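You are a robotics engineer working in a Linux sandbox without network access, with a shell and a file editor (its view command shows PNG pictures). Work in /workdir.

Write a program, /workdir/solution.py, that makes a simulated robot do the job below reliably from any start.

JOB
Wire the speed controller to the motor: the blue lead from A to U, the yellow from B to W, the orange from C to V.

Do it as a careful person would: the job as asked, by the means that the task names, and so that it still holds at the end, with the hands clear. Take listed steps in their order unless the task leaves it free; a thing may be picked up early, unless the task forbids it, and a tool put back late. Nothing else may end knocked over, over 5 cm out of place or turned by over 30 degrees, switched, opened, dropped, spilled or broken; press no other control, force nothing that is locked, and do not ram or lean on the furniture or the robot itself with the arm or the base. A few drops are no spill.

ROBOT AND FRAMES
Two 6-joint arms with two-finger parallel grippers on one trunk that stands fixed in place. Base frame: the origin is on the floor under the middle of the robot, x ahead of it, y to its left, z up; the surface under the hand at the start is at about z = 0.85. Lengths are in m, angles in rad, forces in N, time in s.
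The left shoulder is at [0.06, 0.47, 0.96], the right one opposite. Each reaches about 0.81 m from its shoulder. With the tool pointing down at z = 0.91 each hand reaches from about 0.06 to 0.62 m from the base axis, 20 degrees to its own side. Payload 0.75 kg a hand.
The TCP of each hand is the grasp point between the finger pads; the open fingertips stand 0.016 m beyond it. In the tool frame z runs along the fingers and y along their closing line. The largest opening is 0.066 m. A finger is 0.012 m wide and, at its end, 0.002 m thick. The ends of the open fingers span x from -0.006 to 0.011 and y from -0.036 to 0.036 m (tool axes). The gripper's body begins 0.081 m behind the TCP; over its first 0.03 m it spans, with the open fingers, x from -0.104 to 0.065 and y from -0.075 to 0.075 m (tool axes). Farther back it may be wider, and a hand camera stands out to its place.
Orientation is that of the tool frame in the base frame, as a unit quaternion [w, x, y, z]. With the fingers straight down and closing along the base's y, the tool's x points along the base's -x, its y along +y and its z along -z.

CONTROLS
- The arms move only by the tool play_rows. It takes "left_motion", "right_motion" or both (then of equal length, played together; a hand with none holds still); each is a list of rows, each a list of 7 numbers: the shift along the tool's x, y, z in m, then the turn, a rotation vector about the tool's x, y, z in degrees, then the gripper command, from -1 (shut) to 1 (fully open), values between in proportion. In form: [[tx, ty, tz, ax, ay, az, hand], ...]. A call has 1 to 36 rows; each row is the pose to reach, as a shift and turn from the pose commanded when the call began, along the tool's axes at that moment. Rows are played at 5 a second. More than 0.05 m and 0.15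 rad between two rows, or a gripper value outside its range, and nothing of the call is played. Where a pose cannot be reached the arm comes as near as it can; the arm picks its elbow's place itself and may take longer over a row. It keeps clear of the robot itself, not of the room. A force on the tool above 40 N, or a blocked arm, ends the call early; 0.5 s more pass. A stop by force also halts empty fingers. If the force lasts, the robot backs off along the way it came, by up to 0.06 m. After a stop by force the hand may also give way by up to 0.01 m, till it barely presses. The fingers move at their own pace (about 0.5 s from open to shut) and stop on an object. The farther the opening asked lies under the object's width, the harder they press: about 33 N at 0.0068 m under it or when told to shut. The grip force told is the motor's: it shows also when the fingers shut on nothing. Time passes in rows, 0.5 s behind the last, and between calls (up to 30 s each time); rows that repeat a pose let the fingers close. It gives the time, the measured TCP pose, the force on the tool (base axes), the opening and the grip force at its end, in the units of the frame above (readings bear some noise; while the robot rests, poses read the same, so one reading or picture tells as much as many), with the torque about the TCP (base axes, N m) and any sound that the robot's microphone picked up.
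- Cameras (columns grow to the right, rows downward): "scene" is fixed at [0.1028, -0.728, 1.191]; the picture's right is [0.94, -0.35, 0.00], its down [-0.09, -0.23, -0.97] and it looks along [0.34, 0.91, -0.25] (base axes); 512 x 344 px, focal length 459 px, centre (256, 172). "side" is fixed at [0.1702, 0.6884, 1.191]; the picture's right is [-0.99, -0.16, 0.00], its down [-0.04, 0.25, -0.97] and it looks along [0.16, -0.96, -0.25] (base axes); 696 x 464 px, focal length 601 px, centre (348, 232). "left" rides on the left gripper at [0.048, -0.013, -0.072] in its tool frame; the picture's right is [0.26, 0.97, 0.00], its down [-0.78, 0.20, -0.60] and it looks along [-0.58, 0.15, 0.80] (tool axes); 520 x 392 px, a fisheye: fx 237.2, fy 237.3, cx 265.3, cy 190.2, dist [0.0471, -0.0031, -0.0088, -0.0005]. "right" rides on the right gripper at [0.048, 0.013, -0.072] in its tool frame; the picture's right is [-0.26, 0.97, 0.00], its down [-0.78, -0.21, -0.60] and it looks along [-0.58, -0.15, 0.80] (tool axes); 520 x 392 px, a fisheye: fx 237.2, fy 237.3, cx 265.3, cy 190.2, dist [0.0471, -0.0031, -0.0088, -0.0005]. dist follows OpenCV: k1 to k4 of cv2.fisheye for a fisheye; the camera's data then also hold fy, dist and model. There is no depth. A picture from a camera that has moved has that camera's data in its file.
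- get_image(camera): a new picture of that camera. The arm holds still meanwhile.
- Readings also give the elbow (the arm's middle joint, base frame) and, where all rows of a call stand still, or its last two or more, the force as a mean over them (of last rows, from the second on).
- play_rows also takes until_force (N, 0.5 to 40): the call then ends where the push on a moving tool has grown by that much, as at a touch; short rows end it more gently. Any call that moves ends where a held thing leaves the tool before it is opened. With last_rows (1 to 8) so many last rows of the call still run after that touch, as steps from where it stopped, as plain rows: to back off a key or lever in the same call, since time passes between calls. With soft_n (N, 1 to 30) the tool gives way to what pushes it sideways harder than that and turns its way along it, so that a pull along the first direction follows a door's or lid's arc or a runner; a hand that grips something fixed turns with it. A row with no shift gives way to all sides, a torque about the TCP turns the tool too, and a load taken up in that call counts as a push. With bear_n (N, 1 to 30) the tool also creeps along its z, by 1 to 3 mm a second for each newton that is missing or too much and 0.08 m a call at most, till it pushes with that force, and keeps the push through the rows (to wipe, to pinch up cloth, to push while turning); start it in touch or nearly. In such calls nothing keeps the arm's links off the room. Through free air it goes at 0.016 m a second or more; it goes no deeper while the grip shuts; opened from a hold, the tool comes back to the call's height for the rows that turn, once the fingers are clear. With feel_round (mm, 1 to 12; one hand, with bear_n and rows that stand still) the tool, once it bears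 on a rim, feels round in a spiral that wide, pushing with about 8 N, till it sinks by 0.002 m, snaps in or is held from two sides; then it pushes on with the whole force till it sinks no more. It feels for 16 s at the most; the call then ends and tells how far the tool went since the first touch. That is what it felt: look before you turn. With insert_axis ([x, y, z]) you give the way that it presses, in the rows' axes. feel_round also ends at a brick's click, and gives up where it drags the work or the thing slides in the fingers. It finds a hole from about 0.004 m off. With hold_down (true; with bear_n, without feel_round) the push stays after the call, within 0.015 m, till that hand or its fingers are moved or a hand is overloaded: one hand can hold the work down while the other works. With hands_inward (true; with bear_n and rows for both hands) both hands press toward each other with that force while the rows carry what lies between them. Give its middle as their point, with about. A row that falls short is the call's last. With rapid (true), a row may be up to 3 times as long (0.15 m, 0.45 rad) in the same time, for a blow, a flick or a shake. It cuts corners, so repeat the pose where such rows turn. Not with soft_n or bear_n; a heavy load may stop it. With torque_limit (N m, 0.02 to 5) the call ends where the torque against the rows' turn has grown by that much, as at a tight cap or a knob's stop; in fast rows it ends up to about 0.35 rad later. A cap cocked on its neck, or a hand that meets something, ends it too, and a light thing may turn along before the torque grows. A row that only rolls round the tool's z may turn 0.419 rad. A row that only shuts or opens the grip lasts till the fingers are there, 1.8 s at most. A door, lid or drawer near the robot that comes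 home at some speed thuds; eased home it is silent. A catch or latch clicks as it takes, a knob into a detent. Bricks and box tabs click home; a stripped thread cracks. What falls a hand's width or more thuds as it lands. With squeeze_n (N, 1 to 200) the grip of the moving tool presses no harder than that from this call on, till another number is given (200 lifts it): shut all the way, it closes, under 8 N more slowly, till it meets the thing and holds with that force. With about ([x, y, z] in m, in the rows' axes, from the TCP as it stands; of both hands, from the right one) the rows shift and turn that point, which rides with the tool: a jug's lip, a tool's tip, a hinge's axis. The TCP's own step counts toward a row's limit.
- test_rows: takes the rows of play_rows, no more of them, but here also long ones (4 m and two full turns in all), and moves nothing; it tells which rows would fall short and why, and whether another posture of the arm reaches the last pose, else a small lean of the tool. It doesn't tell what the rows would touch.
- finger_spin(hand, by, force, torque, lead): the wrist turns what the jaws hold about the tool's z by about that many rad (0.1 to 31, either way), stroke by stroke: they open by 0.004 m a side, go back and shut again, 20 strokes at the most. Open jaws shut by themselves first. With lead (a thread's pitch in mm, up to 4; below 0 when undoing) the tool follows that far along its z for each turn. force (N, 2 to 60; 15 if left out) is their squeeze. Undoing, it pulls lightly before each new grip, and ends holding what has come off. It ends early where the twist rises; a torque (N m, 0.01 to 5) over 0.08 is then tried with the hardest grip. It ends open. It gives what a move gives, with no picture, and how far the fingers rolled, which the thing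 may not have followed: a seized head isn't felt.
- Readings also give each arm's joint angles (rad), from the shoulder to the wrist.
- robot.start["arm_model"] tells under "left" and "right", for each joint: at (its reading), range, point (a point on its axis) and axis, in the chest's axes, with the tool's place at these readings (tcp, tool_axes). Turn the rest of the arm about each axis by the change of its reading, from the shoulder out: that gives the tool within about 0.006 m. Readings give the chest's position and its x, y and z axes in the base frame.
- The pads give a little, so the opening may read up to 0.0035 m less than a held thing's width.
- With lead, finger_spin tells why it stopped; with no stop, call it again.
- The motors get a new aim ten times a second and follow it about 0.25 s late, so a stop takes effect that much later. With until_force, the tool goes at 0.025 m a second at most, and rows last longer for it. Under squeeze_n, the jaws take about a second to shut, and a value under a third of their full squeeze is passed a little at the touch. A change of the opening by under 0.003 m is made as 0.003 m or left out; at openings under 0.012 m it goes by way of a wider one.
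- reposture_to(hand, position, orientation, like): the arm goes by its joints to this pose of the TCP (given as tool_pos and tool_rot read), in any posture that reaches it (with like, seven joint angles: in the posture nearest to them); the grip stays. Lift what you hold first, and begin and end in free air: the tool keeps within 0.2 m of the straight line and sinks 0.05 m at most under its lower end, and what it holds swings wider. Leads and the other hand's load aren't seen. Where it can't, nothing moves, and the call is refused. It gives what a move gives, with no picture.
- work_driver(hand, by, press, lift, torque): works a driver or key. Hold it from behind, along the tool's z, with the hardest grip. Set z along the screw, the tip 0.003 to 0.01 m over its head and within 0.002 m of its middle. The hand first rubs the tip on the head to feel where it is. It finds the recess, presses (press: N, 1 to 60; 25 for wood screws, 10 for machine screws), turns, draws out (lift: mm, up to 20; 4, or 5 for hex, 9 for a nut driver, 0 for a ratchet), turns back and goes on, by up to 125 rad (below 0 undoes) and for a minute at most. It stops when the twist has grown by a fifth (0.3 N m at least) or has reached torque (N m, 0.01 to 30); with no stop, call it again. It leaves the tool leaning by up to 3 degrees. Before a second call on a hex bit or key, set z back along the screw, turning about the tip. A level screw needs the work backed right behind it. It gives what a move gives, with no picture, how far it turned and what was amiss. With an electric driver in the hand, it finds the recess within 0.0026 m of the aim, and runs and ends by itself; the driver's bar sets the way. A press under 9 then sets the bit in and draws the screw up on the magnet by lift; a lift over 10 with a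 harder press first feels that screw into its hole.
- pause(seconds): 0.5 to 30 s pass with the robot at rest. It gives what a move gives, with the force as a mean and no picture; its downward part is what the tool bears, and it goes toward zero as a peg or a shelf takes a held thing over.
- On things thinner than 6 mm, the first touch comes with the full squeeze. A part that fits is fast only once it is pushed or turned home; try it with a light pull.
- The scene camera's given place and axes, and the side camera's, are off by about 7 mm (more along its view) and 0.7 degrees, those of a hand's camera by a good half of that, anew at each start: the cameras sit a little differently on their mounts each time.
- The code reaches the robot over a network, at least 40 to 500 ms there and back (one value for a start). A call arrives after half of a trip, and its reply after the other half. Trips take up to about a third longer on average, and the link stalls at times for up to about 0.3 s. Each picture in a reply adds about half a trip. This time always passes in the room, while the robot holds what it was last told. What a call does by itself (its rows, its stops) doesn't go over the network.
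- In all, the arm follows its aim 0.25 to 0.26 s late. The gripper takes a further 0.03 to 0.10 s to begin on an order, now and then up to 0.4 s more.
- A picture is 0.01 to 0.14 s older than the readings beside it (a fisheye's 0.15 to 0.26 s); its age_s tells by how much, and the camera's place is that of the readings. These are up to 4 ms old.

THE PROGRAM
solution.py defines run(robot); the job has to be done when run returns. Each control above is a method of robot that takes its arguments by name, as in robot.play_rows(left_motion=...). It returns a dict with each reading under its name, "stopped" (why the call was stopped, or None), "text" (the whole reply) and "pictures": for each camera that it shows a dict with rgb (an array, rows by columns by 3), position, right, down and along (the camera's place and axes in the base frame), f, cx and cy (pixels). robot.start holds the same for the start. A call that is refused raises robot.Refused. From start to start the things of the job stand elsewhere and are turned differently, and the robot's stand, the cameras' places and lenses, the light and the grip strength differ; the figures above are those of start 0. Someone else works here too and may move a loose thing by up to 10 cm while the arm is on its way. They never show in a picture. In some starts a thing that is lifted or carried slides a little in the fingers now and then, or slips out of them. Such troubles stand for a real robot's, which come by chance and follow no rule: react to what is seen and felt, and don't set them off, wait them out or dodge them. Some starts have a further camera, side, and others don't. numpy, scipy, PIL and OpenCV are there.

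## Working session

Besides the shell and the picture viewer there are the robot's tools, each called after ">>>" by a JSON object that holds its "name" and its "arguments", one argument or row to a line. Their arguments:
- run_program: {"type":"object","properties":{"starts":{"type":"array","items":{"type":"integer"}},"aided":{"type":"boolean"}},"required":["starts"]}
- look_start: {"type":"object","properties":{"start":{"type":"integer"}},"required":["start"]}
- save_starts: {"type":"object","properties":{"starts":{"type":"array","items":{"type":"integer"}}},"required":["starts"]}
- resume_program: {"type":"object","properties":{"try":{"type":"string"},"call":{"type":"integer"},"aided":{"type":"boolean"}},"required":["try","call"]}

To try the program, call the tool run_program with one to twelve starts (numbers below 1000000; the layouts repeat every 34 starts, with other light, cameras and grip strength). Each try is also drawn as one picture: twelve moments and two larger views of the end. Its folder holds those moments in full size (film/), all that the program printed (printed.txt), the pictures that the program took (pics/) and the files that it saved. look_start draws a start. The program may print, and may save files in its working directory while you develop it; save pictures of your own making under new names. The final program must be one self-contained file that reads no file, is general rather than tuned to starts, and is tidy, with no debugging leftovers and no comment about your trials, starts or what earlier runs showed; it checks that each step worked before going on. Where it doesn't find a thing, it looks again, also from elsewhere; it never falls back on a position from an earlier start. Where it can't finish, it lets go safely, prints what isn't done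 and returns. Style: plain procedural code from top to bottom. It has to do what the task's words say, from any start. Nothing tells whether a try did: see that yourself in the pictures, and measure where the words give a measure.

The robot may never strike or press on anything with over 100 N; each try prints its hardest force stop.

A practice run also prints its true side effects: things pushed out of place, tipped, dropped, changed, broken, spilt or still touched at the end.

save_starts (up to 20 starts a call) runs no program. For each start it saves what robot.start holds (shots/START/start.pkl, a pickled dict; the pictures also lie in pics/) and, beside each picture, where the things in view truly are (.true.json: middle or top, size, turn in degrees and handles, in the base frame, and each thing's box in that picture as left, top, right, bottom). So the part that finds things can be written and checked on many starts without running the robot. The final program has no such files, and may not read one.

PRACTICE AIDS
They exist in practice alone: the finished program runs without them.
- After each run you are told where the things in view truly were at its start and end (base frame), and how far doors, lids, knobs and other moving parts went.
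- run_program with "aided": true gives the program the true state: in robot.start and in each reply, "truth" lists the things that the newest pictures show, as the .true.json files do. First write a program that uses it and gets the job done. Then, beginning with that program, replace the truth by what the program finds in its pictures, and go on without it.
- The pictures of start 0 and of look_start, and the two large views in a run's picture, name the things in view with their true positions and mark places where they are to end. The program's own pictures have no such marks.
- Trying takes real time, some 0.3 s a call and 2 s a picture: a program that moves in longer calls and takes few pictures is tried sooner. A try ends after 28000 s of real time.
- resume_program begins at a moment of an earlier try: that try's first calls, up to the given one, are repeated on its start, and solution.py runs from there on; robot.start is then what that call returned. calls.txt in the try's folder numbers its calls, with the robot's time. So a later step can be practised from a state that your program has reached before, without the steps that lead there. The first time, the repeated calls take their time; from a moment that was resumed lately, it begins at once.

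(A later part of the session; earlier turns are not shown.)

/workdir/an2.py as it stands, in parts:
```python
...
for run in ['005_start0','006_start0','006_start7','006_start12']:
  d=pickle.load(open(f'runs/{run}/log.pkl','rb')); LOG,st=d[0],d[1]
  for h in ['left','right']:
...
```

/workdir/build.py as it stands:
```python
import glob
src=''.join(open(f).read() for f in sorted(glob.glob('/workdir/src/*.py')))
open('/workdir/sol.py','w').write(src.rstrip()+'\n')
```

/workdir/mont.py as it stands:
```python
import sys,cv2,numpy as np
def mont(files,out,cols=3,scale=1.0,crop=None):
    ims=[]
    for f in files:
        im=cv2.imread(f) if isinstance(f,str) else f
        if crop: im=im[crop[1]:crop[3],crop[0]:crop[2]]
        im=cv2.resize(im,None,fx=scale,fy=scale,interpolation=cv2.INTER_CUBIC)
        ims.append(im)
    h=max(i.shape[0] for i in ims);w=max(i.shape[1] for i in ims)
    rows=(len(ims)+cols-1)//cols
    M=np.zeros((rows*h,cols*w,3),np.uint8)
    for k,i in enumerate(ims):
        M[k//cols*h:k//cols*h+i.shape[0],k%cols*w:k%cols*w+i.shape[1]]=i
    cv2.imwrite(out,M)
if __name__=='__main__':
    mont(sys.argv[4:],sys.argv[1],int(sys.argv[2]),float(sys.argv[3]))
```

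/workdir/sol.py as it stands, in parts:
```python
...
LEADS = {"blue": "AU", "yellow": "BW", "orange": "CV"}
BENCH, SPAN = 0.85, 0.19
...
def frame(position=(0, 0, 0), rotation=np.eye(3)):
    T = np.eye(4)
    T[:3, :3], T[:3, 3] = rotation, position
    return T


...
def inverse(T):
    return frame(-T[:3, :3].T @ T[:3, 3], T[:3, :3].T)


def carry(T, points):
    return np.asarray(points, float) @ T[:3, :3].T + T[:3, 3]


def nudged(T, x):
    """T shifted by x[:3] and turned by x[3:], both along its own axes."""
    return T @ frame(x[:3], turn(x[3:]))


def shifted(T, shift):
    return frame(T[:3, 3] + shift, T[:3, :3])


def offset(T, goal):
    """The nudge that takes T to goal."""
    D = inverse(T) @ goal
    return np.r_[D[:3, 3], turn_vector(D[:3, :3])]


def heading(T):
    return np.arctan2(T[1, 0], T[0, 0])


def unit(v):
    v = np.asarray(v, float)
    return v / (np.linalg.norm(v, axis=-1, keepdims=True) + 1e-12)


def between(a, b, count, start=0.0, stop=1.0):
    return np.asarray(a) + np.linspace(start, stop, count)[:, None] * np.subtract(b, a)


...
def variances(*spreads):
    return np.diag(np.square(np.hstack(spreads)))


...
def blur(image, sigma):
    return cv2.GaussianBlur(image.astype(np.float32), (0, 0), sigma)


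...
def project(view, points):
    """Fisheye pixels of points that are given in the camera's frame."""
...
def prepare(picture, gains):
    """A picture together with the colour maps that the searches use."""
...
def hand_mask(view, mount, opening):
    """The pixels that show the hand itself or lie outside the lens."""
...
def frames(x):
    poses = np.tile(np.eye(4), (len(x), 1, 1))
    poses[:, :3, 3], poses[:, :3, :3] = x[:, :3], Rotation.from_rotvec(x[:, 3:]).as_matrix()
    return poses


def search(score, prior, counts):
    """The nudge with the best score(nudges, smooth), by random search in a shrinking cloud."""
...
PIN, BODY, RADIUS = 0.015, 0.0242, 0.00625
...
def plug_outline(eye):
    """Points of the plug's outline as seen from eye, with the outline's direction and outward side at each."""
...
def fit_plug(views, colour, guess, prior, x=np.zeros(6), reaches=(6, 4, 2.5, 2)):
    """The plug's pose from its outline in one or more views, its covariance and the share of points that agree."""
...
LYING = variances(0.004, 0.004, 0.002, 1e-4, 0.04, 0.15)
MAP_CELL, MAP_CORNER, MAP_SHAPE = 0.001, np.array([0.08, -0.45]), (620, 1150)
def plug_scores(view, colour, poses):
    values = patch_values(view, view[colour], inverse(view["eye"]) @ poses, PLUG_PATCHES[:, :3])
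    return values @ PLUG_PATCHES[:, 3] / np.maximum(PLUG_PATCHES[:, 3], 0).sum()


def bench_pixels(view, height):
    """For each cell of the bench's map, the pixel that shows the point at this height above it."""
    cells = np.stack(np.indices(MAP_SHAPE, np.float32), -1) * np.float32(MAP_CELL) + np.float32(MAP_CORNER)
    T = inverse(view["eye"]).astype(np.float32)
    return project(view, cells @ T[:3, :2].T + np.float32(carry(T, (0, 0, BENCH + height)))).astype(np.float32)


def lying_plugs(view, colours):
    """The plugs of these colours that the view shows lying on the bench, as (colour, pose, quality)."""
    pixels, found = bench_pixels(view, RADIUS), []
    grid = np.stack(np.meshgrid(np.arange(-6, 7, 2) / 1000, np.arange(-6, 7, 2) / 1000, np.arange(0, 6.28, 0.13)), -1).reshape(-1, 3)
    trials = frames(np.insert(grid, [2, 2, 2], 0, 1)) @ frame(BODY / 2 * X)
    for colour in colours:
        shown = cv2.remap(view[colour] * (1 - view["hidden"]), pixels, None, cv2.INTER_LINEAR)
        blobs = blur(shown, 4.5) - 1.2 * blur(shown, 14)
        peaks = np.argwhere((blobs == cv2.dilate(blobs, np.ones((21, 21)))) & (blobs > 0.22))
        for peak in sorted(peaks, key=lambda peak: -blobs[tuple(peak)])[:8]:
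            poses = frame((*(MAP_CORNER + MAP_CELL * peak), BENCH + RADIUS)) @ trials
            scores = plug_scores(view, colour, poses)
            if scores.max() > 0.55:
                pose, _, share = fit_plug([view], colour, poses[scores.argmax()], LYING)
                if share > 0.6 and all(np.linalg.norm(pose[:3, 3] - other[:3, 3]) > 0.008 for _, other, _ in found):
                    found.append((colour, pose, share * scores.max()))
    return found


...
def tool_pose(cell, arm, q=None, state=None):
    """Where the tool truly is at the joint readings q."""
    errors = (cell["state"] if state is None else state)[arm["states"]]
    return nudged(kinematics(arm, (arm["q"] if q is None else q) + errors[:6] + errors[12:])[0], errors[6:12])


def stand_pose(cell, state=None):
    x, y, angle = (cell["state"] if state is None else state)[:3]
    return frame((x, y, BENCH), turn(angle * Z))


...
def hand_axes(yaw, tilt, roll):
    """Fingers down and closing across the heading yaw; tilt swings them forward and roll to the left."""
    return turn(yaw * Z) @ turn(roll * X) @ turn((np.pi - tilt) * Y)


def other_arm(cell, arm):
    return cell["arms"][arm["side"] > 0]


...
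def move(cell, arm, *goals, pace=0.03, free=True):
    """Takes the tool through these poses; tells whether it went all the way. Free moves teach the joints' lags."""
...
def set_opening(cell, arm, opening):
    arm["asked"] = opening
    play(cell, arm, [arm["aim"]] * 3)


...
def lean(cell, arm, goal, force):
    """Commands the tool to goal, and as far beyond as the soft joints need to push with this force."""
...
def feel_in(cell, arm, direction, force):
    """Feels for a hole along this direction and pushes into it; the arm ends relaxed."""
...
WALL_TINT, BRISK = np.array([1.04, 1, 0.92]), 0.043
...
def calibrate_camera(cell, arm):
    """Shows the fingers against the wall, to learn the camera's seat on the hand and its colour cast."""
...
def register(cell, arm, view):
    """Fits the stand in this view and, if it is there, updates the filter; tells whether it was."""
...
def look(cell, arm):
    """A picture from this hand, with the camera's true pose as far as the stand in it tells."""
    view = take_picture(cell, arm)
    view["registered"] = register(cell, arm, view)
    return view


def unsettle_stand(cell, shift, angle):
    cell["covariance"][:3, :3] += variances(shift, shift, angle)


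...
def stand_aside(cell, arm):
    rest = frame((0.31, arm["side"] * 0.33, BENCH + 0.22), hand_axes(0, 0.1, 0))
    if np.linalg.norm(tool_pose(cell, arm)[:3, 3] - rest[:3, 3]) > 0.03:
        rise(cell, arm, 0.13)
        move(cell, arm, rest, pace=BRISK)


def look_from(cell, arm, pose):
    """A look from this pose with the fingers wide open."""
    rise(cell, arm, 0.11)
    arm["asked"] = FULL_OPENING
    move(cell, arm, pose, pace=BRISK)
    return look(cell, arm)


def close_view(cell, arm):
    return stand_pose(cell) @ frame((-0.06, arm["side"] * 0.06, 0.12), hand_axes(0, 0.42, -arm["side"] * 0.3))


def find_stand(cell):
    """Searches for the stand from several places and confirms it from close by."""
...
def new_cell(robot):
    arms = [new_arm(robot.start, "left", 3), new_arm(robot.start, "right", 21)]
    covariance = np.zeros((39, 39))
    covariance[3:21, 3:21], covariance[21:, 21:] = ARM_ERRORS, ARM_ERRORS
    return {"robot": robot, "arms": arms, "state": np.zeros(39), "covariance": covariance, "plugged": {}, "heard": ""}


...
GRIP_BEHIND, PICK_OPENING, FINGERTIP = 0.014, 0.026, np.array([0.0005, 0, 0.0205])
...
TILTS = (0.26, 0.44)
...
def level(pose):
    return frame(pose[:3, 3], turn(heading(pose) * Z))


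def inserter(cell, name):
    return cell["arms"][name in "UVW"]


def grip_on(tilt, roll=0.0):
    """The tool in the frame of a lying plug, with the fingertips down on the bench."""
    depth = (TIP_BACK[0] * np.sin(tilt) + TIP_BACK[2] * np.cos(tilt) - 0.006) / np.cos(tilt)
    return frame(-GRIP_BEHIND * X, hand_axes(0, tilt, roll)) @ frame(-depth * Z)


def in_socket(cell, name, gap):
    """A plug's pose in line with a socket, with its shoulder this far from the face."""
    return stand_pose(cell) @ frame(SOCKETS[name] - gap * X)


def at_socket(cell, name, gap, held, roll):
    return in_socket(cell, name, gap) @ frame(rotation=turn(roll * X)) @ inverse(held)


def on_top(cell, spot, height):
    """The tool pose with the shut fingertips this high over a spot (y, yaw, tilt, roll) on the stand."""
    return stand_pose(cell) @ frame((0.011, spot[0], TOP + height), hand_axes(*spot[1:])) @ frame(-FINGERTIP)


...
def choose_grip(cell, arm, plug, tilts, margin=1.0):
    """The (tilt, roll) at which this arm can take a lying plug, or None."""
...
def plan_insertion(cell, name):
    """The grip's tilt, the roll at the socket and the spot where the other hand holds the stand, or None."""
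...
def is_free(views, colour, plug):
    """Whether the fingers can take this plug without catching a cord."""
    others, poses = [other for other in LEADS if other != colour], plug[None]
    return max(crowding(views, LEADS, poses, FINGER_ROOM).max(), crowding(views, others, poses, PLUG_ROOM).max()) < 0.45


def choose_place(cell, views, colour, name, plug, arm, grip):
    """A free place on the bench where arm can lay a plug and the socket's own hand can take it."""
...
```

```bash
cd /workdir && cat > src/h_handling.py <<'E'
# ------------------------------------------------------------------ handling

HELD = variances(0.002, 0.0005, 0.0015, 1e-4, 0.05, 0.02)
SEATED = variances(0.004, 0.0005, 0.0005, 1e-4, 0.04, 0.04)


def refind_plug(view, colour, guess, spread):
    """A lying plug's pose near where it is thought to be, or None."""
    score = lambda x, smooth: plug_scores(view, colour, guess @ frames(x))
    x, best = search(score, variances(spread, spread, 1e-4, 1e-4, 1e-4, 20 * spread), (1500, 500, 300))
    pose, _, share = fit_plug([view], colour, shifted(nudged(guess, x), (BENCH + RADIUS - guess[2, 3]) * Z / 2), LYING)
    return pose if best > 0.5 and share > 0.55 else None


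def see_held(cell, arm, colour, held, view):
    """The held plug's pose in the tool frame as this view shows it, or None if it isn't held well."""
    if not 0.0085 < arm["opening"] < 0.0135:
        return None
    tool = tool_pose(cell, arm)
    pose, _, share = fit_plug([view], colour, tool @ held, HELD)
    return inverse(tool) @ pose if share > 0.55 else None


def close_on(cell, arm, plug):
    """Shuts the fingers, which centre the plug and turn it into line; gives its pose in the tool frame."""
    held = inverse(tool_pose(cell, arm)) @ plug
    set_opening(cell, arm, 0)
    along = unit(held[:3, 0] * (1, 0, 1))
    return frame(held[:3, 3] * (1, 0, 1), np.array([along, Y, np.cross(along, Y)]).T)


def pick(cell, arm, colour, plug, grip):
    """Takes a lying plug by its body and lifts it; gives its pose in the tool frame, or None."""
    grasp = lambda height: shifted(level(plug) @ grip_on(*grip), height * Z)
    stand_aside(cell, other_arm(cell, arm))
    arm["asked"] = PICK_OPENING
    for heights, spread in (((0.11, 0.06), 0.012), ((0.016,), 0.004)):
        if not move(cell, arm, *map(grasp, heights)):
            return None
        plug = refind_plug(look(cell, arm), colour, plug, spread)
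        if plug is None:
            return None
    for _ in range(4):
        move(cell, arm, grasp(0.008), grasp(min(0, BENCH + RADIUS - plug[2, 3]) - 0.003), pace=0.008, free=False)
        plug = refind_plug(look(cell, arm), colour, plug, 0.003)
        if plug is None:
            return None
        miss = offset(level(plug), tool_pose(cell, arm) @ inverse(grip_on(*grip)))
        if abs(miss[0]) < 0.0022 and abs(miss[1]) < 0.004 and abs(miss[5]) < 0.12:
            held = close_on(cell, arm, plug)
            move(cell, arm, shifted(tool_pose(cell, arm), 0.05 * Z), pace=0.015)
            return see_held(cell, arm, colour, held, look(cell, arm))
        move(cell, arm, shifted(tool_pose(cell, arm), 0.008 * Z), pace=0.008, free=False)
    return None


def carry_to(cell, arm, held, goal):
    """Carries the held plug to a tool pose, round the stand's end if it was lying beside it."""
    stand, tool = stand_pose(cell), tool_pose(cell, arm)
    too_far_in = carry(inverse(stand) @ tool @ held, PIN * X)[0] + 0.02
    return move(cell, arm, *[shifted(tool, -(too_far_in + 0.02) * stand[:3, 0])] * int(too_far_in > 0.01), goal, pace=0.02)


def let_go(cell, arm, opening=0.021):
    set_opening(cell, arm, opening)
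    tool = tool_pose(cell, arm)
    move(cell, arm, shifted(tool, 0.025 * Z - 0.025 * tool[:3, 2]), pace=0.015, free=False)


def lay(cell, arm, held, place, grip):
    tool = place @ grip_on(*grip)
    if carry_to(cell, arm, held, shifted(tool, 0.04 * Z)):
        move(cell, arm, shifted(tool, -0.001 * Z), pace=0.01, free=False)
    let_go(cell, arm)


def press_stand(cell, helper, spot):
    """Holds the stand down with the other hand's fingertips; tells whether they bear on it."""
    helper["asked"] = 0
    if np.linalg.norm(tool_pose(cell, helper)[:3, 3] - on_top(cell, spot, 0)[:3, 3]) > 0.03:
        back = -0.07 * on_top(cell, spot, 0)[:3, 2]
        if not move(cell, helper, shifted(on_top(cell, spot, 0.04), back), pace=BRISK) or not move(cell, helper, on_top(cell, spot, 0.025)):
            return False
        look(cell, helper)
    move(cell, helper, on_top(cell, spot, 0.012), on_top(cell, spot, -0.002), pace=0.01, free=False)
    lean(cell, helper, tool_pose(cell, helper), stand_pose(cell)[:3, :3] @ (-3, 0, -24))
    unsettle_stand(cell, 0.0005, 0.004)
    return helper["load"][2] > 15


def release_stand(cell, helper, spot):
    if np.linalg.norm(tool_pose(cell, helper)[:3, 3] - on_top(cell, spot, 0)[:3, 3]) < 0.05:
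        if helper["load"][2] > 10:
            lean(cell, helper, tool_pose(cell, helper), np.zeros(3))
        tool = tool_pose(cell, helper)
        move(cell, helper, shifted(tool, 0.04 * Z - 0.05 * tool[:3, 2]), free=False)


def look_at_stand(cell, arm):
    """A look in which the stand has to show, even if it has been shifted a little."""
    view = look(cell, arm)
    for shift in (0.005, 0.02):
        if not view["registered"]:
            unsettle_stand(cell, shift, 5 * shift)
            view["registered"] = register(cell, arm, view)
    return view


def pin_offset(cell, arm, name, held):
    """Where the held pin's tip is from the socket's mouth, in the stand's axes."""
    return carry(inverse(in_socket(cell, name, 0)) @ tool_pose(cell, arm) @ held, PIN * X)


def push_home(cell, arm, colour, name, held, roll, spot):
    """Pushes the held plug into its socket against the other hand; gives whether it snapped in, and its pose in the tool."""
    helper, goal = other_arm(cell, arm), lambda gap: at_socket(cell, name, gap, held, roll)
    for force in FORCES:
        if not press_stand(cell, helper, spot):
            return False, held
        for _ in range(3 * int(pin_offset(cell, arm, name, held)[0] < 0.003)):
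            move(cell, arm, goal(PIN + 0.013), goal(PIN + 0.004), pace=0.008)
            view = look_at_stand(cell, arm)
            held = see_held(cell, arm, colour, held, view)
            if held is None or not view["registered"]:
                return False, held
            if np.linalg.norm(pin_offset(cell, arm, name, held)[1:]) < 0.0022:
                break
        cell["heard"] = ""
        feel_in(cell, arm, stand_pose(cell)[:3, 0], force)
        unsettle_stand(cell, 0.001, 0.008)
        view = look_at_stand(cell, arm)
        held = see_held(cell, arm, colour, held, view)
        if held is None or not view["registered"]:
            return "snap" in cell["heard"], held
        tip = pin_offset(cell, arm, name, held)
        if "snap" in cell["heard"] and tip[0] > PIN - 0.005 and np.linalg.norm(tip[1:]) < 0.006:
            return True, held
    return False, held


FORCES = (12, 18, 24, 28)


def insert(cell, arm, colour, name, held, roll, spot):
    """Takes the held plug to its socket and seats it; tells whether that worked. The hands end empty."""
    seated = False
    if carry_to(cell, arm, held, shifted(at_socket(cell, name, 0.045, held, roll), 0.03 * Z)):
        view = look_at_stand(cell, arm)
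        held = see_held(cell, arm, colour, held, view)
        if view["registered"] and held is not None:
            move(cell, arm, at_socket(cell, name, 0.036, held, roll), pace=0.015)
            seated, held = push_home(cell, arm, colour, name, held, roll, spot)
    if not seated and arm["opening"] > 0.003:
        move(cell, arm, shifted(tool_pose(cell, arm), -0.03 * stand_pose(cell)[:3, 0]), pace=0.008, free=False)
        tool = tool_pose(cell, arm)
        lower = frame(tool[:3, 3] * (1, 1, 0) + (BENCH + 0.021) * Z - 0.015 * stand_pose(cell)[:3, 0], hand_axes(heading(stand_pose(cell)), TILTS[0], 0))
        move(cell, arm, lower, pace=0.01, free=False)
    let_go(cell, arm)
    release_stand(cell, other_arm(cell, arm), spot)
    return seated


E
cat > src/i_wiring.py <<'E'
# ------------------------------------------------------------------ wiring

def survey_view(cell, arm):
    return stand_pose(cell) @ frame((-0.115, arm["side"] * 0.115, 0.21), hand_axes(0, 0, -arm["side"] * 0.25))


def survey(cell):
    """Both hands look down on the bench before the stand; gives their views, or None if the stand isn't found."""
    for _ in range(2):
        unsettle_stand(cell, 0.001, 0.005)
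        arms = sorted(cell["arms"], key=lambda arm: arm["side"] * (tool_pose(cell, arm)[1, 3] - stand_pose(cell)[1, 3]))
        views = [look_from(cell, arm, survey_view(cell, arm)) for arm in arms]
        if all(view["registered"] for view in views):
            return views
        if not find_stand(cell):
            break
    return None


def loose_plugs(cell, views, colour):
    """The lead's plugs that lie on the bench, from left to right."""
    found, to_stand = [], inverse(stand_pose(cell))
    for view in views:
        pixel = lambda pose: project(view, carry(inverse(view["eye"]) @ pose, -BODY / 2 * X))
        seated = [pixel(in_socket(cell, name, 0)) for name in cell["plugged"]]
        for plug, quality in lying_plugs(view, colour):
            x, y, _ = carry(to_stand, plug[:3, 3])
            on_bench = -0.28 < x < (0.005 if abs(y) < 0.15 else 0.18) and -0.36 < y < 0.45
            if on_bench and all(np.linalg.norm(pixel(plug) - other) > 8 for other in seated):
                found.append((quality, plug))
    plugs = []
    for _, plug in sorted(found, key=lambda item: -item[0]):
        if all(np.linalg.norm(carry(plug, -BODY / 2 * X) - carry(other, -BODY / 2 * X)) > 0.011 for other in plugs):
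            plugs.append(plug)
    count = sum(name not in cell["plugged"] for name in LEADS[colour])
    return sorted(plugs[:count], key=lambda plug: -(to_stand @ plug)[1, 3])


def relay(cell, views, colour, name, plug):
    """Lays a plug where the hand that serves its socket can take it; tells whether either hand could try."""
    for arm in (other_arm(cell, inserter(cell, name)), inserter(cell, name)):
        grip = choose_grip(cell, arm, plug, TILTS + (0.05,))
        place = grip and choose_place(cell, views, colour, name, plug, arm, grip)
        if place is not None:
            held = pick(cell, arm, colour, plug, grip)
            if held is not None:
                lay(cell, arm, held, place, grip)
            else:
                let_go(cell, arm)
            return True
    return False


def plug_in(cell, colour, name, plug, plan, grip):
    arm = inserter(cell, name)
    held = pick(cell, arm, colour, plug, grip)
    if held is None:
        let_go(cell, arm)
    elif insert(cell, arm, colour, name, held, *plan[1:]):
        cell["plugged"][name] = colour


def next_step(cell, views, colour):
    """Does the next thing that this lead needs; tells whether there was anything that could be tried."""
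    names = [name for name in LEADS[colour] if name not in cell["plugged"]]
    plugs = loose_plugs(cell, views, colour)
    if len(plugs) == 1 and len(names) == 2:
        names = [min(names, key=lambda name: np.linalg.norm(in_socket(cell, name, 0)[:2, 3] - plugs[0][:2, 3]))]
    ready, misplaced, covered = [], [], []
    for name, plug in zip(names, plugs):
        plan = plan_insertion(cell, name)
        grip = plan and choose_grip(cell, inserter(cell, name), plug, plan[:1])
        if not is_free(views, colour, plug):
            covered.append((name, plug))
        elif grip:
            drag = max(np.linalg.norm(in_socket(cell, name, 0)[:2, 3] - other[:2, 3]) * (other is not plug) for other in plugs)
            ready.append((drag, name, plug, plan, grip))
        elif plan:
            misplaced.append((name, plug))
    if any(relay(cell, views, colour, name, plug) for name, plug in misplaced):
        return True
    if ready:
        plug_in(cell, colour, *min(ready, key=lambda step: step[0])[1:])
        return True
    return False


def wire(cell, colour):
    for _ in range(10):
        if all(name in cell["plugged"] for name in LEADS[colour]):
            return
        views = survey(cell)
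        if views is None or not next_step(cell, views, colour):
            return


def run(robot):
    cell = new_cell(robot)
    if all(calibrate_camera(cell, arm) for arm in cell["arms"]) and find_stand(cell):
        for arm in cell["arms"]:
            stand_aside(cell, other_arm(cell, arm))
            look_from(cell, arm, close_view(cell, arm))
        for colour in LEADS:
            wire(cell, colour)
    for arm in cell["arms"]:
        stand_aside(cell, arm)
    missing = [f"{colour} in {name}" for colour, names in LEADS.items() for name in names if name not in cell["plugged"]]
    print("Not done: " + ", ".join(missing) if missing else "All three leads are plugged in.")
E
python3 - <<'E'
s=open('/workdir/src/d_plugs.py').read()
a=s.index('def lying_plugs')
s=s[:a]+'''def lying_plugs(view, colour):
    """The plugs of this colour that the view shows lying on the bench, as (pose, quality)."""
    grid = np.meshgrid(np.arange(-6, 7, 2) / 1000, np.arange(-6, 7, 2) / 1000, np.arange(0, 6.28, 0.13))
    trials = frames(np.insert(np.stack(grid, -1).reshape(-1, 3), [2, 2, 2], 0, 1)) @ frame(BODY / 2 * X)
    shown = cv2.remap(view[colour] * (1 - view["hidden"]), bench_pixels(view, RADIUS), None, cv2.INTER_LINEAR)
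    blobs, found = blur(shown, 4.5) - 1.2 * blur(shown, 14), []
    peaks = np.argwhere((blobs == cv2.dilate(blobs, np.ones((21, 21)))) & (blobs > 0.22))
    for peak in sorted(peaks, key=lambda peak: -blobs[tuple(peak)])[:10]:
        poses = frame((*(MAP_CORNER + MAP_CELL * peak), BENCH + RADIUS)) @ trials
        scores = plug_scores(view, colour, poses)
        if scores.max() > 0.55:
            pose, _, share = fit_plug([view], colour, poses[scores.argmax()], LYING)
            if share > 0.6:
                found.append((pose, share * scores.max()))
    return found


'''
open('/workdir/src/d_plugs.py','w').write(s)
E
python3 build.py
cat > rec.py <<'E'
"""dev harness: records calls, looks and notes"""
import pickle,time,traceback,sys,numpy as np
import sol
np.set_printoptions(linewidth=220,precision=1,suppress=True)
D=dict(calls=[],looks=[],notes=[],npic=0,cells=[])
OUT=open('trace.txt','w')
class Rec:
    def __init__(s,robot): s.r=robot; s.start=robot.start; s.Refused=robot.Refused; D['start']={k:v for k,v in robot.start.items()}
    def __getattr__(s,n):
        f=getattr(s.r,n)
        def g(**k):
            r=f(**k); keep={a:b for a,b in r.items() if a!='pictures'}
            if n=='get_image': D['npic']+=1; D['truth']=r.get('truth')
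            elif 'time' in r: D['time']=r['time']
            D['calls'].append((n,k,keep))
            if 'feel_round' in k: say('      feel',k['bear_n'],[v for a,v in r.items() if 'first touch' in a],[v for a,v in r.items() if 'mean force' in a],r.get('heard'),(r.get('stopped') or 'NOT STOPPED')[28:90])
            elif r.get('stopped') or r.get('heard') or 'out of reach' in r.get('text',''): say('   !!',n,r.get('stopped'),r.get('heard'),[l for l in r['text'].split('\n') if 'reach' in l or 'short' in l][:2])
            return r
        return g
def say(*a): print(f"[{len(D['calls'])} p{D['npic']-1} {D.get('time',0):.0f}s]",*a,file=OUT,flush=True)
def wrap(name,after=None,before=None):
    if not hasattr(sol,name): return
    f=getattr(sol,name)
    def g(*a,**k):
        if before: before(*a,**k)
        r=f(*a,**k)
        if after: after(r,*a,**k)
        return r
    setattr(sol,name,g)
C={}
def rel(p):
    if p is None: return None
    T=sol.inverse(sol.stand_pose(C['cell']))@p
    return f"({T[0,3]*1000:.0f},{T[1,3]*1000:.0f},{T[2,3]*1000:.0f} {np.degrees(sol.heading(T)):.0f}d)"
def on_look(v,cell,arm,*a,**k):
    C['cell']=cell
    D['looks'].append(dict(pic=D['npic']-1,call=len(D['calls']),hand=arm['hand'],eye=v['eye'].copy(),stand=sol.stand_pose(cell),reg=v['registered'],share=v.get('share'),possible=v.get('possible'),
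        mount=arm['mount'].copy(),gains=arm['gains'].copy(),opening=arm['opening'],q=arm['q'].copy(),state=cell['state'].copy(),cov=cell['covariance'].copy(),truth=D.get('truth'),plugged=dict(cell['plugged']),fits=[],by=sys._getframe(2).f_code.co_name))
    v['index']=len(D['looks'])-1
def on_register(r,cell,arm,v):
    if not r and v['possible']>25: say('      not registered',arm['hand'],round(float(v['share']),2),v['possible'])
def on_fit(r,views,colour,*a,**k):
    C['share']=r[2]
    for v in views:
        if 'index' in v: D['looks'][v['index']]['fits'].append((colour,r[0],r[2]))
def on_play(r,cell,arm,aims,**k):
    D['notes'].append(dict(call=len(D['calls']),hand=arm['hand'],q=arm['q'].copy(),aim=arm['aim'].copy(),lags=arm['lags'].copy(),tool=sol.tool_pose(cell,arm),stopped=r))
def keep_cell(cell,views,colour):
    import copy
    D['cells'].append((len(D['calls']),colour,[v.get('index') for v in views],copy.deepcopy({k:v for k,v in cell.items() if k!='robot'})))
def fmt(g): return None if g is None else tuple(round(float(v),2) if np.isscalar(v) else fmt(v) for v in g)
wrap('look',on_look); wrap('fit_plug',on_fit); wrap('play',on_play); wrap('register',on_register)
wrap('next_step',lambda r,*a: r or say('NOTHING TO TRY'),keep_cell)
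wrap('calibrate_camera',lambda r,c,a: say('camera',a['hand'],r,a['gains']*100))
wrap('find_stand',lambda r,c: say('find_stand',r,c['state'][:3]*1000))
wrap('loose_plugs',lambda r,c,v,col: say('SURVEY',col,*map(rel,r),'stand',c['state'][:3]*1000))
wrap('is_free',lambda r,v,col,p: r or say('  covered',rel(p)))
wrap('plan_insertion',lambda r,c,n: r or say('  no plan',n))
wrap('pick',lambda r,c,a,col,p,g: say('    picked',None if r is None else sol.offset(sol.inverse(sol.grip_on(*g)),r)*1000,a['opening']),lambda c,a,col,p,g: say('  pick',a['hand'],rel(p),fmt(g)))
wrap('refind_plug',lambda r,v,col,g,s: r is not None or say('      refind failed',s,round(float(C['share']),2)))
wrap('see_held',lambda r,c,a,col,h,v: (r is not None and np.abs(sol.offset(h,r)*[1,1,1,.03,.03,.03]).max()<0.002) or say('      held',None if r is None else sol.offset(h,r)*1000,round(float(C['share']),2),a['opening']))
wrap('lay',None,lambda c,a,h,p,g: say('  lay',rel(p)))
wrap('insert',lambda r,*a: say('    seated',r),lambda c,a,col,n,h,roll,spot: say('  insert',n,round(roll,2),fmt(spot)))
wrap('press_stand',lambda r,c,a,s: say('      press',r,a['load'][:3],sol.carry(sol.inverse(sol.stand_pose(c))@sol.tool_pose(c,a),sol.FINGERTIP)*1000))
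wrap('pin_offset',lambda r,c,a,n,h: r[0]<-0.012 or say('      tip',r*1000))
wrap('move',lambda r,c,a,*g,**k: r or say('      move failed',a['hand'],rel(g[-1]),sys._getframe(2).f_code.co_name))
wrap('draw_out',lambda r,*a: say('  draw_out',r))
wrap('seat_gap',lambda r,c,v,col,n: say('    gap',n,None if r is None else round(r*1000,1)))
def truth(name,near=None):
    t=[t for t in D.get('truth') or [] if t['name']==name]
    if not t: return None
    return min(t,key=lambda t:0 if near is None else np.linalg.norm(np.array(t['centre'])-near))
def main(robot,f):
    t=time.time(); c=time.process_time()
    try: f(Rec(robot))
    except Exception: traceback.print_exc(file=OUT); print('CRASH')
    say('real',round(time.time()-t),'cpu',round(time.process_time()-c))
    pickle.dump(D,open('log.pkl','wb')); OUT.close()
E
cat > solution.py <<'E'
import sys
sys.path.insert(0,'/workdir')
import rec, sol
def run(robot): rec.main(robot,sol.run)
E
cp solution.py dev_solution.py
```

```text
(no output)
```

>>> {"name": "run_program", "arguments": {
  "starts": [0,7],
  "aided": true
}}

```text
start 0: the program ran to its end; ended at 514 s after 334 calls; force stops 0; side effects: none; picture: runs/011_start0/film.png
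truly, at the start (base frame, m): yellow lead middle [0.298, 0.137, 0.853]; yellow plug middle [0.385, 0.169, 0.856], turned -101.0 degrees; yellow plug middle [0.366, 0.075, 0.856], turned -101.0 degrees; orange lead middle [0.288, -0.045, 0.853]; orange plug middle [0.366, 0.003, 0.856], turned -90.0 degrees; orange plug middle [0.366, -0.093, 0.856], turned -90.0 degrees; blue lead middle [0.289, -0.179, 0.853]; blue plug middle [0.367, -0.13, 0.856], turned -89.0 degrees; blue plug middle [0.369, -0.226, 0.856], turned -89.0 degrees; motor test stand middle [0.487, -0.015, 0.883], turned -90.0 degrees; receiver switch middle [0.563, -0.096, 0.873], slid to 0.0 (shut 0.0, open 0.01); servo test board middle [0.595, -0.14, 0.872], turned -84.0 degrees; servo arm middle [0.627, -0.182, 0.899], turned to -0.0 degrees (shut -50.0, open 50.0)
truly, at the end (base frame, m): yellow lead middle [0.354, 0.046, 0.87]; yellow plug middle [0.448, 0.071, 0.882], turned -90.0 degrees; yellow plug middle [0.397, 0.062, 0.856], turned -35.0 degrees; orange lead middle [0.3, -0.049, 0.853]; orange plug middle [0.366, 0.003, 0.856], turned -90.0 degrees; orange plug middle [0.388, -0.072, 0.856], turned -74.0 degrees; blue lead middle [0.304, -0.132, 0.854]; blue plug middle [0.38, -0.054, 0.856], turned -72.0 degrees; blue plug middle [0.37, -0.225, 0.856], turned -125.0 degrees; spares tray middle [0.59, 0.365, 0.857], turned -87.0 degrees; new battery lead middle [0.598, 0.382, 0.854]; new battery plug middle [0.626, 0.398, 0.856], turned -90.0 degrees; new charge port middle [0.637, 0.337, 0.86], turned -87.0 degrees; servo arm middle [0.627, -0.182, 0.899], turned to -0.0 degrees (shut -50.0, open 50.0); receiver switch middle [0.563, -0.096, 0.873], slid to 0.0 (shut 0.0,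 open 0.01); servo test board middle [0.595, -0.14, 0.872], turned -84.0 degrees
truly, parts that move: receiver switch slides from 0 (shut) to 10 (open) mm: 0 at the start, 0 to 0 on the way, 0 at the end; servo arm turns from -50 (shut) to 50 (open) degrees: -0 at the start, -0 to -0 on the way, -0 at the end; tester button slides from 0 (shut) to 3 (open) mm: -0 at the start, -0 to -0 on the way, -0 at the end
Not done: blue in A, blue in U, yellow in W, orange in C, orange in V

start 7: the program ran to its end; ended at 631 s after 407 calls; force stops 0; side effects: none; picture: runs/011_start7/film.png
truly, at the start (base frame, m): yellow lead middle [0.254, 0.234, 0.853]; yellow plug middle [0.346, 0.226, 0.856], turned -127.0 degrees; yellow plug middle [0.289, 0.149, 0.856], turned -127.0 degrees; orange lead middle [0.241, 0.013, 0.853]; orange plug middle [0.319, 0.061, 0.856], turned -90.0 degrees; orange plug middle [0.319, -0.035, 0.856], turned -90.0 degrees; blue lead middle [0.266, -0.116, 0.853]; blue plug middle [0.347, -0.071, 0.856], turned -92.0 degrees; blue plug middle [0.343, -0.167, 0.856], turned -92.0 degrees; motor test stand middle [0.437, 0.035, 0.883], turned -90.0 degrees; cover screw middle [0.499, 0.388, 0.854], turned 3.0 degrees; receiver switch middle [0.513, -0.046, 0.873], slid to 0.0 (shut 0.0, open 0.01); cover screw middle [0.511, 0.388, 0.854], turned 3.0 degrees; servo test board middle [0.545, -0.09, 0.872], turned -84.0 degrees; spares tray middle [0.54, 0.415, 0.857], turned -87.0 degrees; servo arm middle [0.577, -0.132, 0.899], turned to -0.0 degrees (shut -50.0, open 50.0)
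truly, at the end (base frame, m): yellow lead middle [0.291, 0.109, 0.862]; yellow plug middle [0.395, 0.121, 0.882], turned -90.0 degrees; yellow plug middle [0.338, 0.074, 0.856], turned -85.0 degrees; orange lead middle [0.24, 0.001, 0.853]; orange plug middle [0.32, 0.058, 0.856], turned -81.0 degrees; orange plug middle [0.315, -0.053, 0.856], turned -93.0 degrees; blue lead middle [0.284, -0.109, 0.853]; blue plug middle [0.369, -0.086, 0.856], turned -107.0 degrees; blue plug middle [0.354, -0.158, 0.856], turned -91.0 degrees; cover screw middle [0.499, 0.388, 0.854], turned 3.0 degrees; cover screw middle [0.511, 0.388, 0.854], turned 3.0 degrees; spares tray middle [0.54, 0.415, 0.857], turned -87.0 degrees; new charge port middle [0.587, 0.387, 0.86], turned -87.0 degrees; motor test stand middle [0.437, 0.035, 0.883], turned -90.0 degrees; new battery plug middle [0.576, 0.448, 0.856], turned -90.0 degrees; servo arm middle [0.577, -0.132, 0.899], turned to -0.0 degrees (shut -50.0, open 50.0)
truly, parts that move: receiver switch slides from 0 (shut) to 10 (open) mm: 0 at the start, 0 to 0 on the way, 0 at the end; servo arm turns from -50 (shut) to 50 (open) degrees: -0 at the start, -0 to -0 on the way, -0 at the end; tester button slides from 0 (shut) to 3 (open) mm: -0 at the start, -0 to -0 on the way, -0 at the end
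Not done: blue in A, blue in U, yellow in W, orange in C, orange in V
```

```bash
cd /workdir; ls runs/011_start0; cut -c1-200 runs/011_start0/trace.txt | head -120
```

```text
calls.txt
film
film.png
log.pkl
pics
printed.txt
solution.py
trace.txt
[5 p1 6s] camera left True [101.5 100.  106.7]
[10 p3 12s] camera right True [100.4 100.  100.3]
[15 p5 22s] find_stand True [460.1 -10.8  -5.2]
[24 p9 35s] SURVEY blue (-79,-115,7 1d) (-78,-211,7 0d) stand [454.8  -8.9  10.5]
[24 p9 35s]   pick right (-79,-115,7 1d) (0.26, 0.0)
[34 p13 49s]       held None 0.42 0.0109
[34 p13 49s]     picked None 0.0109
[40 p15 58s] SURVEY blue (-72,-120,7 -4d) (-76,-210,7 -1d) stand [454.7  -8.   14.7]
[40 p15 58s]   pick right (-72,-120,7 -4d) (0.26, 0.0)
[50 p19 72s]       not registered right 0.46 35
[50 p19 72s]       held None 0.46 0.0105
[50 p19 72s]     picked None 0.0105
[56 p21 80s] SURVEY blue (-71,-119,7 -5d) (-77,-210,7 -2d) stand [454.6  -8.2  17.1]
[56 p21 80s]   pick right (-71,-119,7 -5d) (0.26, 0.0)
[66 p25 95s]       not registered right 0.34 32
[66 p25 95s]       held None 0.44 0.0105
[66 p25 95s]     picked None 0.0105
[72 p27 103s] SURVEY blue (-70,-121,7 -6d) (-77,-210,7 -2d) stand [454.4  -8.   18.8]
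[72 p27 103s]   pick right (-70,-121,7 -6d) (0.26, 0.0)
[82 p31 118s]       held None 0.48 0.0109
[82 p31 118s]     picked None 0.0109
[88 p33 126s] SURVEY blue (-68,-130,5 -10d) (-77,-210,7 -3d) stand [454.4  -8.3  18.4]
[88 p33 126s]   pick right (-68,-130,5 -10d) (0.26, 0.0)
[98 p37 141s]       held None 0.5 0.0109
[98 p37 141s]     picked None 0.0109
[104 p39 149s] SURVEY blue (-65,-127,7 -11d) (-77,-210,8 -3d) stand [453.9  -8.9  18.9]
[104 p39 149s]   pick right (-65,-127,7 -11d) (0.26, 0.0)
[114 p43 164s]       held None 0.48 0.0109
[114 p43 164s]     picked None 0.0109
[120 p45 172s] SURVEY blue (-62,-132,5 -13d) (-77,-210,7 -4d) stand [453.5  -9.4  18.9]
[120 p45 172s]   pick right (-62,-132,5 -13d) (0.26, 0.0)
[130 p49 187s]       held None 0.46 0.0105
[130 p49 187s]     picked None 0.0105
[136 p51 196s] SURVEY blue (-61,-139,5 -17d) (-77,-210,7 -5d) stand [453.5  -9.4  18.4]
[136 p51 196s]   pick right (-61,-139,5 -17d) (0.26, 0.0)
[146 p55 211s]       held None 0.5 0.0105
[146 p55 211s]     picked None 0.0105
[152 p57 220s] SURVEY blue (-59,-135,5 -16d) (-76,-210,7 -6d) stand [453.1  -9.1  19.3]
[152 p57 220s]   pick right (-59,-135,5 -16d) (0.26, 0.0)
[162 p61 234s]       held None 0.5 0.0105
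[162 p61 234s]     picked None 0.0105
[168 p63 243s] SURVEY blue (-55,-143,7 -21d) (-76,-210,7 -6d) stand [453.2  -9.2  18.3]
[168 p63 243s]   pick right (-55,-143,7 -21d) (0.26, 0.0)
[178 p67 258s]     picked [ 0.1 -0.3 -0.2  0.  14.   0.9] 0.0105
[178 p67 258s]   lay (-65,-40,6 0d)
[187 p69 272s] SURVEY yellow (-62,184,6 -11d) (-81,88,7 -11d) stand [453.3  -9.1  17. ]
[187 p69 272s]   pick left (-62,184,6 -11d) (0.26, 0.0)
[197 p73 285s]     picked [ -0.4   0.4  -0.4   0.  -38.2  -3.6] 0.0105
[197 p73 285s]   insert B -0.5 (0.04, 1.3, 0.6, 0.0)
[205 p75 299s]       press True [ 4.1  1.3 31.8] [11.8 39.1 61.8]
[207 p76 301s]       tip [-6.3 -0.5 -0.7]
[208 p76 311s]       feel 12 [[0.0058, -0.0005, -0.0004]] [[-11.19, 6.32, 2.41], [5.59, 3.22, 26.55]] None : it sank and bears again, or is held from two sides; the comm
[209 p77 311s]       tip [10.3 -0.4 -1.8]
[211 p77 315s]       press True [ 5.7  3.9 17.7] [11.4 40.6 61.6]
[211 p77 315s]       tip [10.1 -0.4 -1.7]
[212 p77 333s]       feel 18 [[0.0082, -0.0005, 0.0002]] [[-13.21, 2.59, -0.32], [5.21, 3.11, 18.29]] snap : it sank and bears again, or is held from two sides; the comm
[213 p78 333s]       tip [14.2  0.1 -1.5]
[216 p78 338s]     seated True
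[221 p80 346s] SURVEY yellow (-55,84,5 56d) stand [456.4  -9.  -12.3]
[221 p80 346s]   pick right (-55,84,5 56d) (0.26, 0.0)
[222 p80 349s]       move failed right (-66,69,81 -124d) pick
[222 p80 349s]     picked None 0.0657
[228 p82 357s] SURVEY yellow (-56,84,6 57d) stand [455.8  -8.7 -10.5]
[228 p82 357s]   pick right (-56,84,6 57d) (0.26, 0.0)
[229 p82 360s]       move failed right (-66,69,82 -123d) pick
[229 p82 360s]     picked None 0.066
[235 p84 368s] SURVEY yellow (-56,85,5 57d) stand [455.6  -8.6  -9.4]
[235 p84 368s]   pick right (-56,85,5 57d) (0.26, 0.0)
[236 p84 371s]       move failed right (-66,70,81 -123d) pick
[236 p84 371s]     picked None 0.066
[242 p86 379s] SURVEY yellow (-56,85,5 57d) stand [455.6  -8.4  -7.6]
[242 p86 379s]   pick right (-56,85,5 57d) (0.26, 0.0)
[243 p86 382s]       move failed right (-66,70,82 -123d) pick
[243 p86 382s]     picked None 0.066
[249 p88 389s] SURVEY yellow (-57,85,5 56d) stand [456.   -8.3  -7.6]
[249 p88 389s]   pick right (-57,85,5 56d) (0.26, 0.0)
[250 p88 393s]       move failed right (-67,70,82 -124d) pick
[250 p88 393s]     picked None 0.066
[256 p90 400s] SURVEY yellow (-57,85,6 57d) stand [456.1  -8.3  -7.8]
[256 p90 400s]   pick right (-57,85,6 57d) (0.26, 0.0)
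[257 p90 404s]       move failed right (-67,69,82 -123d) pick
[257 p90 404s]     picked None 0.0654
[263 p92 411s] SURVEY yellow (-57,85,5 57d) stand [456.1  -8.3  -7.3]
[263 p92 411s]   pick right (-57,85,5 57d) (0.26, 0.0)
[264 p92 415s]       move failed right (-67,70,82 -123d) pick
[264 p92 415s]     picked None 0.0657
[270 p94 422s] SURVEY yellow (-57,85,5 57d) stand [456.1  -8.4  -6.3]
[270 p94 422s]   pick right (-57,85,5 57d) (0.26, 0.0)
[271 p94 426s]       move failed right (-67,69,82 -123d) pick
[271 p94 426s]     picked None 0.066
[277 p96 433s] SURVEY yellow (-57,85,5 57d) stand [455.8  -8.3  -6.3]
[277 p96 433s]   pick right (-57,85,5 57d) (0.26, 0.0)
[278 p96 436s]       move failed right (-67,69,82 -123d) pick
[278 p96 436s]     picked None 0.066
[284 p98 444s] SURVEY orange (-83,16,6 2d) (-81,-80,7 1d) stand [456.   -8.3  -6.4]
[284 p98 444s]   covered (-83,16,6 2d)
[284 p98 444s]   pick right (-81,-80,7 1d) (0.26, 0.0)
[294 p102 457s]       held None 0.52 0.0109
[294 p102 457s]     picked None 0.0109
[300 p104 465s] SURVEY orange (-83,16,6 2d) (-75,-76,7 6d) stand [456.4  -8.2  -5.6]
[300 p104 465s]   covered (-83,16,6 2d)
[300 p104 465s]   pick right (-75,-76,7 6d) (0.26, 0.0)
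[310 p108 479s]       held None 0.48 0.0109
[310 p108 479s]     picked None 0.0109
[316 p110 487s] SURVEY orange (-83,16,6 2d) (-64,-70,7 9d) stand [456.5  -8.1  -5.7]
[316 p110 487s]   covered (-83,16,6 2d)
[316 p110 487s]   pick right (-64,-70,7 9d) (0.26, 0.0)
[326 p114 500s]       held None 0.5 0.0109
[326 p114 500s]     picked None 0.0109
[332 p116 508s] SURVEY orange (-83,16,6 2d) (-60,-55,7 18d) stand [456.6  -7.7  -5. ]
[332 p116 508s]   covered (-83,16,6 2d)
[332 p116 508s]   covered (-60,-55,7 18d)
[332 p116 508s] NOTHING TO TRY
[334 p116 514s] real 586 cpu 60
```

```bash
cd /workdir && cat > show.py <<'E'
"""show.py RUN p1 p2 ... [-c cols] [-s scale] [-z x0,y0,x1,y1] [-f]: program pictures by index, with fits drawn"""
import sys,glob,json,pickle,numpy as np,cv2,sol
from mont import mont
def files(run): return [f for f in sorted(glob.glob(f'runs/{run}/pics/*.png')) if not f.split('/')[-1].startswith('000_')]
def load(run):
    return pickle.load(open(f'runs/{run}/log.pkl','rb'))
def view_of(run,D,p,F=None):
    f=(F or files(run))[p]; L=[l for l in D['looks'] if l['pic']==p][0]
    pic=dict(D['start']['pictures'][L['hand']]); pic['rgb']=cv2.imread(f)[...,::-1].copy()
    v=sol.prepare(pic,L['gains']); v['opening']=L['opening']; v['eye']=L['eye']; v['hidden']=sol.hand_mask(v,L['mount'],L['opening']); v['L']=L; v['registered']=L['reg']
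    return v
def draw(im,v,T,P,c,s):
    for u in sol.project(v,sol.carry(sol.inverse(v['eye'])@T,P)):
        if np.abs(u).max()<3000: cv2.circle(im,(int(((u[0]+.5)*s-.5)*8),int(((u[1]+.5)*s-.5)*8)),9,c,-1,cv2.LINE_AA,3)
if __name__=='__main__':
    a=sys.argv[1:]; opt=lambda k,d:(a.pop(a.index(k)+1),a.remove(k))[0] if k in a else d
    cols=int(opt('-c',2)); s=float(opt('-s',1.3)); z=opt('-z',None); fits='-f' in a
    if fits: a.remove('-f')
    run=a[0]; D=load(run); F=files(run); ims=[]
    for p in map(int,a[1:]):
        im=cv2.resize(cv2.imread(F[p]),None,fx=s,fy=s,interpolation=cv2.INTER_CUBIC)
        if fits and any(l['pic']==p for l in D['looks']):
            v=view_of(run,D,p,F); L=v['L']
            for a_,b_,_,_ in sol.STAND_EDGES: draw(im,v,L['stand'],sol.between(a_,b_,8),(0,255,0),s)
            for col,pose,share in L['fits']:
                if share>0.3: draw(im,v,pose,sol.plug_outline(sol.carry(sol.inverse(pose),v['eye'][:3,3]))[0],(255,0,255),s)
        if z: x0,y0,x1,y1=[int(float(t)*s) for t in z.split(',')]; im=im[y0:y1,x0:x1].copy()
        cv2.putText(im,str(p),(4,18),0,0.6,(0,255,255),2); ims.append(im)
    mont(ims,'v/a.png',cols)
E
python3 show.py 011_start0 13 67 102 73 -f -s 4 -z 200,70,350,230 -c 2; cut -c1-170 runs/011_start7/trace.txt | grep -v "SURVEY\|picked" | head -70
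```

```text
[5 p1 6s] camera left True [ 89.2 100.  107.1]
[10 p3 12s] camera right True [103.8 100.   94.6]
[15 p5 23s] find_stand True [405.7  40.2  38.9]
[25 p9 38s]   pick right (-53,-200,7 -2d) (0.26, 0.0)
[32 p12 48s]       refind failed 0.003 0.52
[39 p14 58s]   pick right (-53,-205,7 -3d) (0.26, 0.0)
[49 p18 72s]       held None 0.42 0.0107
[55 p20 81s]   pick right (-50,-202,7 -1d) (0.26, 0.0)
[65 p24 96s]       held None 0.38 0.0107
[71 p26 104s]   covered (-43,-196,7 3d)
[71 p26 104s]   pick left (-49,-108,7 -1d) (0.26, -0.17)
[81 p30 120s]       held None 0.52 0.0108
[88 p32 131s]   covered (-43,-197,7 2d)
[88 p32 131s]   pick left (-43,-112,7 -3d) (0.26, -0.17)
[98 p36 147s]       held None 0.5 0.0109
[104 p38 157s]   covered (-43,-198,7 1d)
[104 p38 157s]   pick left (-41,-112,7 -4d) (0.26, -0.17)
[117 p43 177s]       held None 0.5 0.0109
[123 p45 187s]   covered (-43,-199,7 -0d)
[123 p45 187s]   pick left (-37,-114,7 -6d) (0.26, -0.17)
[133 p49 203s]       held None 0.44 0.0109
[139 p51 213s]   covered (-42,-200,7 -2d)
[139 p51 213s]   pick left (-32,-123,7 -13d) (0.26, -0.17)
[149 p55 229s]       held None 0.52 0.0107
[155 p57 240s]   covered (-42,-202,6 -4d)
[155 p57 240s]   pick left (-30,-123,7 -13d) (0.26, -0.17)
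[165 p61 256s]       held None 0.46 0.0108
[171 p63 266s]   pick right (-42,-205,6 -9d) (0.26, 0.0)
[181 p67 280s]       held None 0.44 0.0107
[187 p69 289s]   pick left (-109,110,6 -34d) (0.26, 0.0)
[197 p73 304s]   lay (-119,91,6 1d)
[206 p75 320s]   pick left (-52,189,7 -8d) (0.26, 0.0)
[216 p79 335s]   insert B -0.5 (0.04, 1.3, 0.6, 0.0)
[224 p81 352s]       press True [11.1  9.6 28.5] [13.5 40.5 62. ]
[226 p82 353s]       tip [-5.3 -2.2  1. ]
[228 p83 356s]       tip [-4.1 -0.4  0.3]
[229 p83 366s]       feel 12 [[0.0059, 0.0002, 0.0003]] [[-11.14, 4.57, 2.29], [8.83, 9.03, 25.18]] None : it sank and bears again, or is held from two sides; the comm
[230 p84 366s]       tip [11.  -0.4 -1.7]
[232 p84 370s]       press True [ 7.3  6.7 17.7] [11.3 40.6 62. ]
[232 p84 370s]       tip [10.8 -0.5 -1.7]
[233 p84 378s]       feel 18 [[0.0043, -0.0009, -0.0005]] [[-11.57, 5.27, 1.49], [6.21, 5.68, 16.37]] snap : it sank and bears again, or is held from two sides; the comm
[234 p85 378s]       tip [13.9 -0.5 -1.4]
[237 p85 384s]     seated True
[241 p87 391s]   covered (-62,41,7 7d)
[241 p87 391s] NOTHING TO TRY
[245 p89 395s]   covered (-77,25,7 1d)
[245 p89 395s]   pick right (-76,-69,8 1d) (0.26, 0.0)
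[255 p93 409s]       held None 0.48 0.0107
[261 p95 417s]   covered (-77,24,6 0d)
[261 p95 417s]   pick right (-71,-63,7 6d) (0.26, 0.0)
[271 p99 432s]       held None 0.42 0.0107
[277 p101 440s]   covered (-75,26,5 4d)
[277 p101 440s]   pick right (-71,-61,7 8d) (0.26, 0.0)
[287 p105 454s]       held None 0.46 0.0107
[293 p107 462s]   covered (-76,23,7 2d)
[293 p107 462s]   pick right (-68,-58,7 11d) (0.26, 0.0)
[303 p111 477s]       held None 0.46 0.0107
[309 p113 485s]   covered (-76,23,6 2d)
[309 p113 485s]   pick right (-63,-54,7 13d) (0.26, 0.0)
[319 p117 500s]       held None 0.46 0.0107
[325 p119 508s]   covered (-76,23,7 3d)
[325 p119 508s]   pick right (-63,-53,7 14d) (0.26, 0.0)
[335 p123 522s]       held None 0.44 0.0107
[341 p125 531s]   covered (-77,23,8 5d)
[341 p125 531s]   pick right (-61,-54,7 16d) (0.26, 0.0)
[351 p129 545s]       held None 0.5 0.0107
[357 p131 553s]   covered (-76,23,8 5d)
[357 p131 553s]   pick right (-56,-51,7 18d) (0.26, 0.0)
[367 p135 567s]       held None 0.52 0.0107
[373 p137 576s]   covered (-76,23,8 4d)
```

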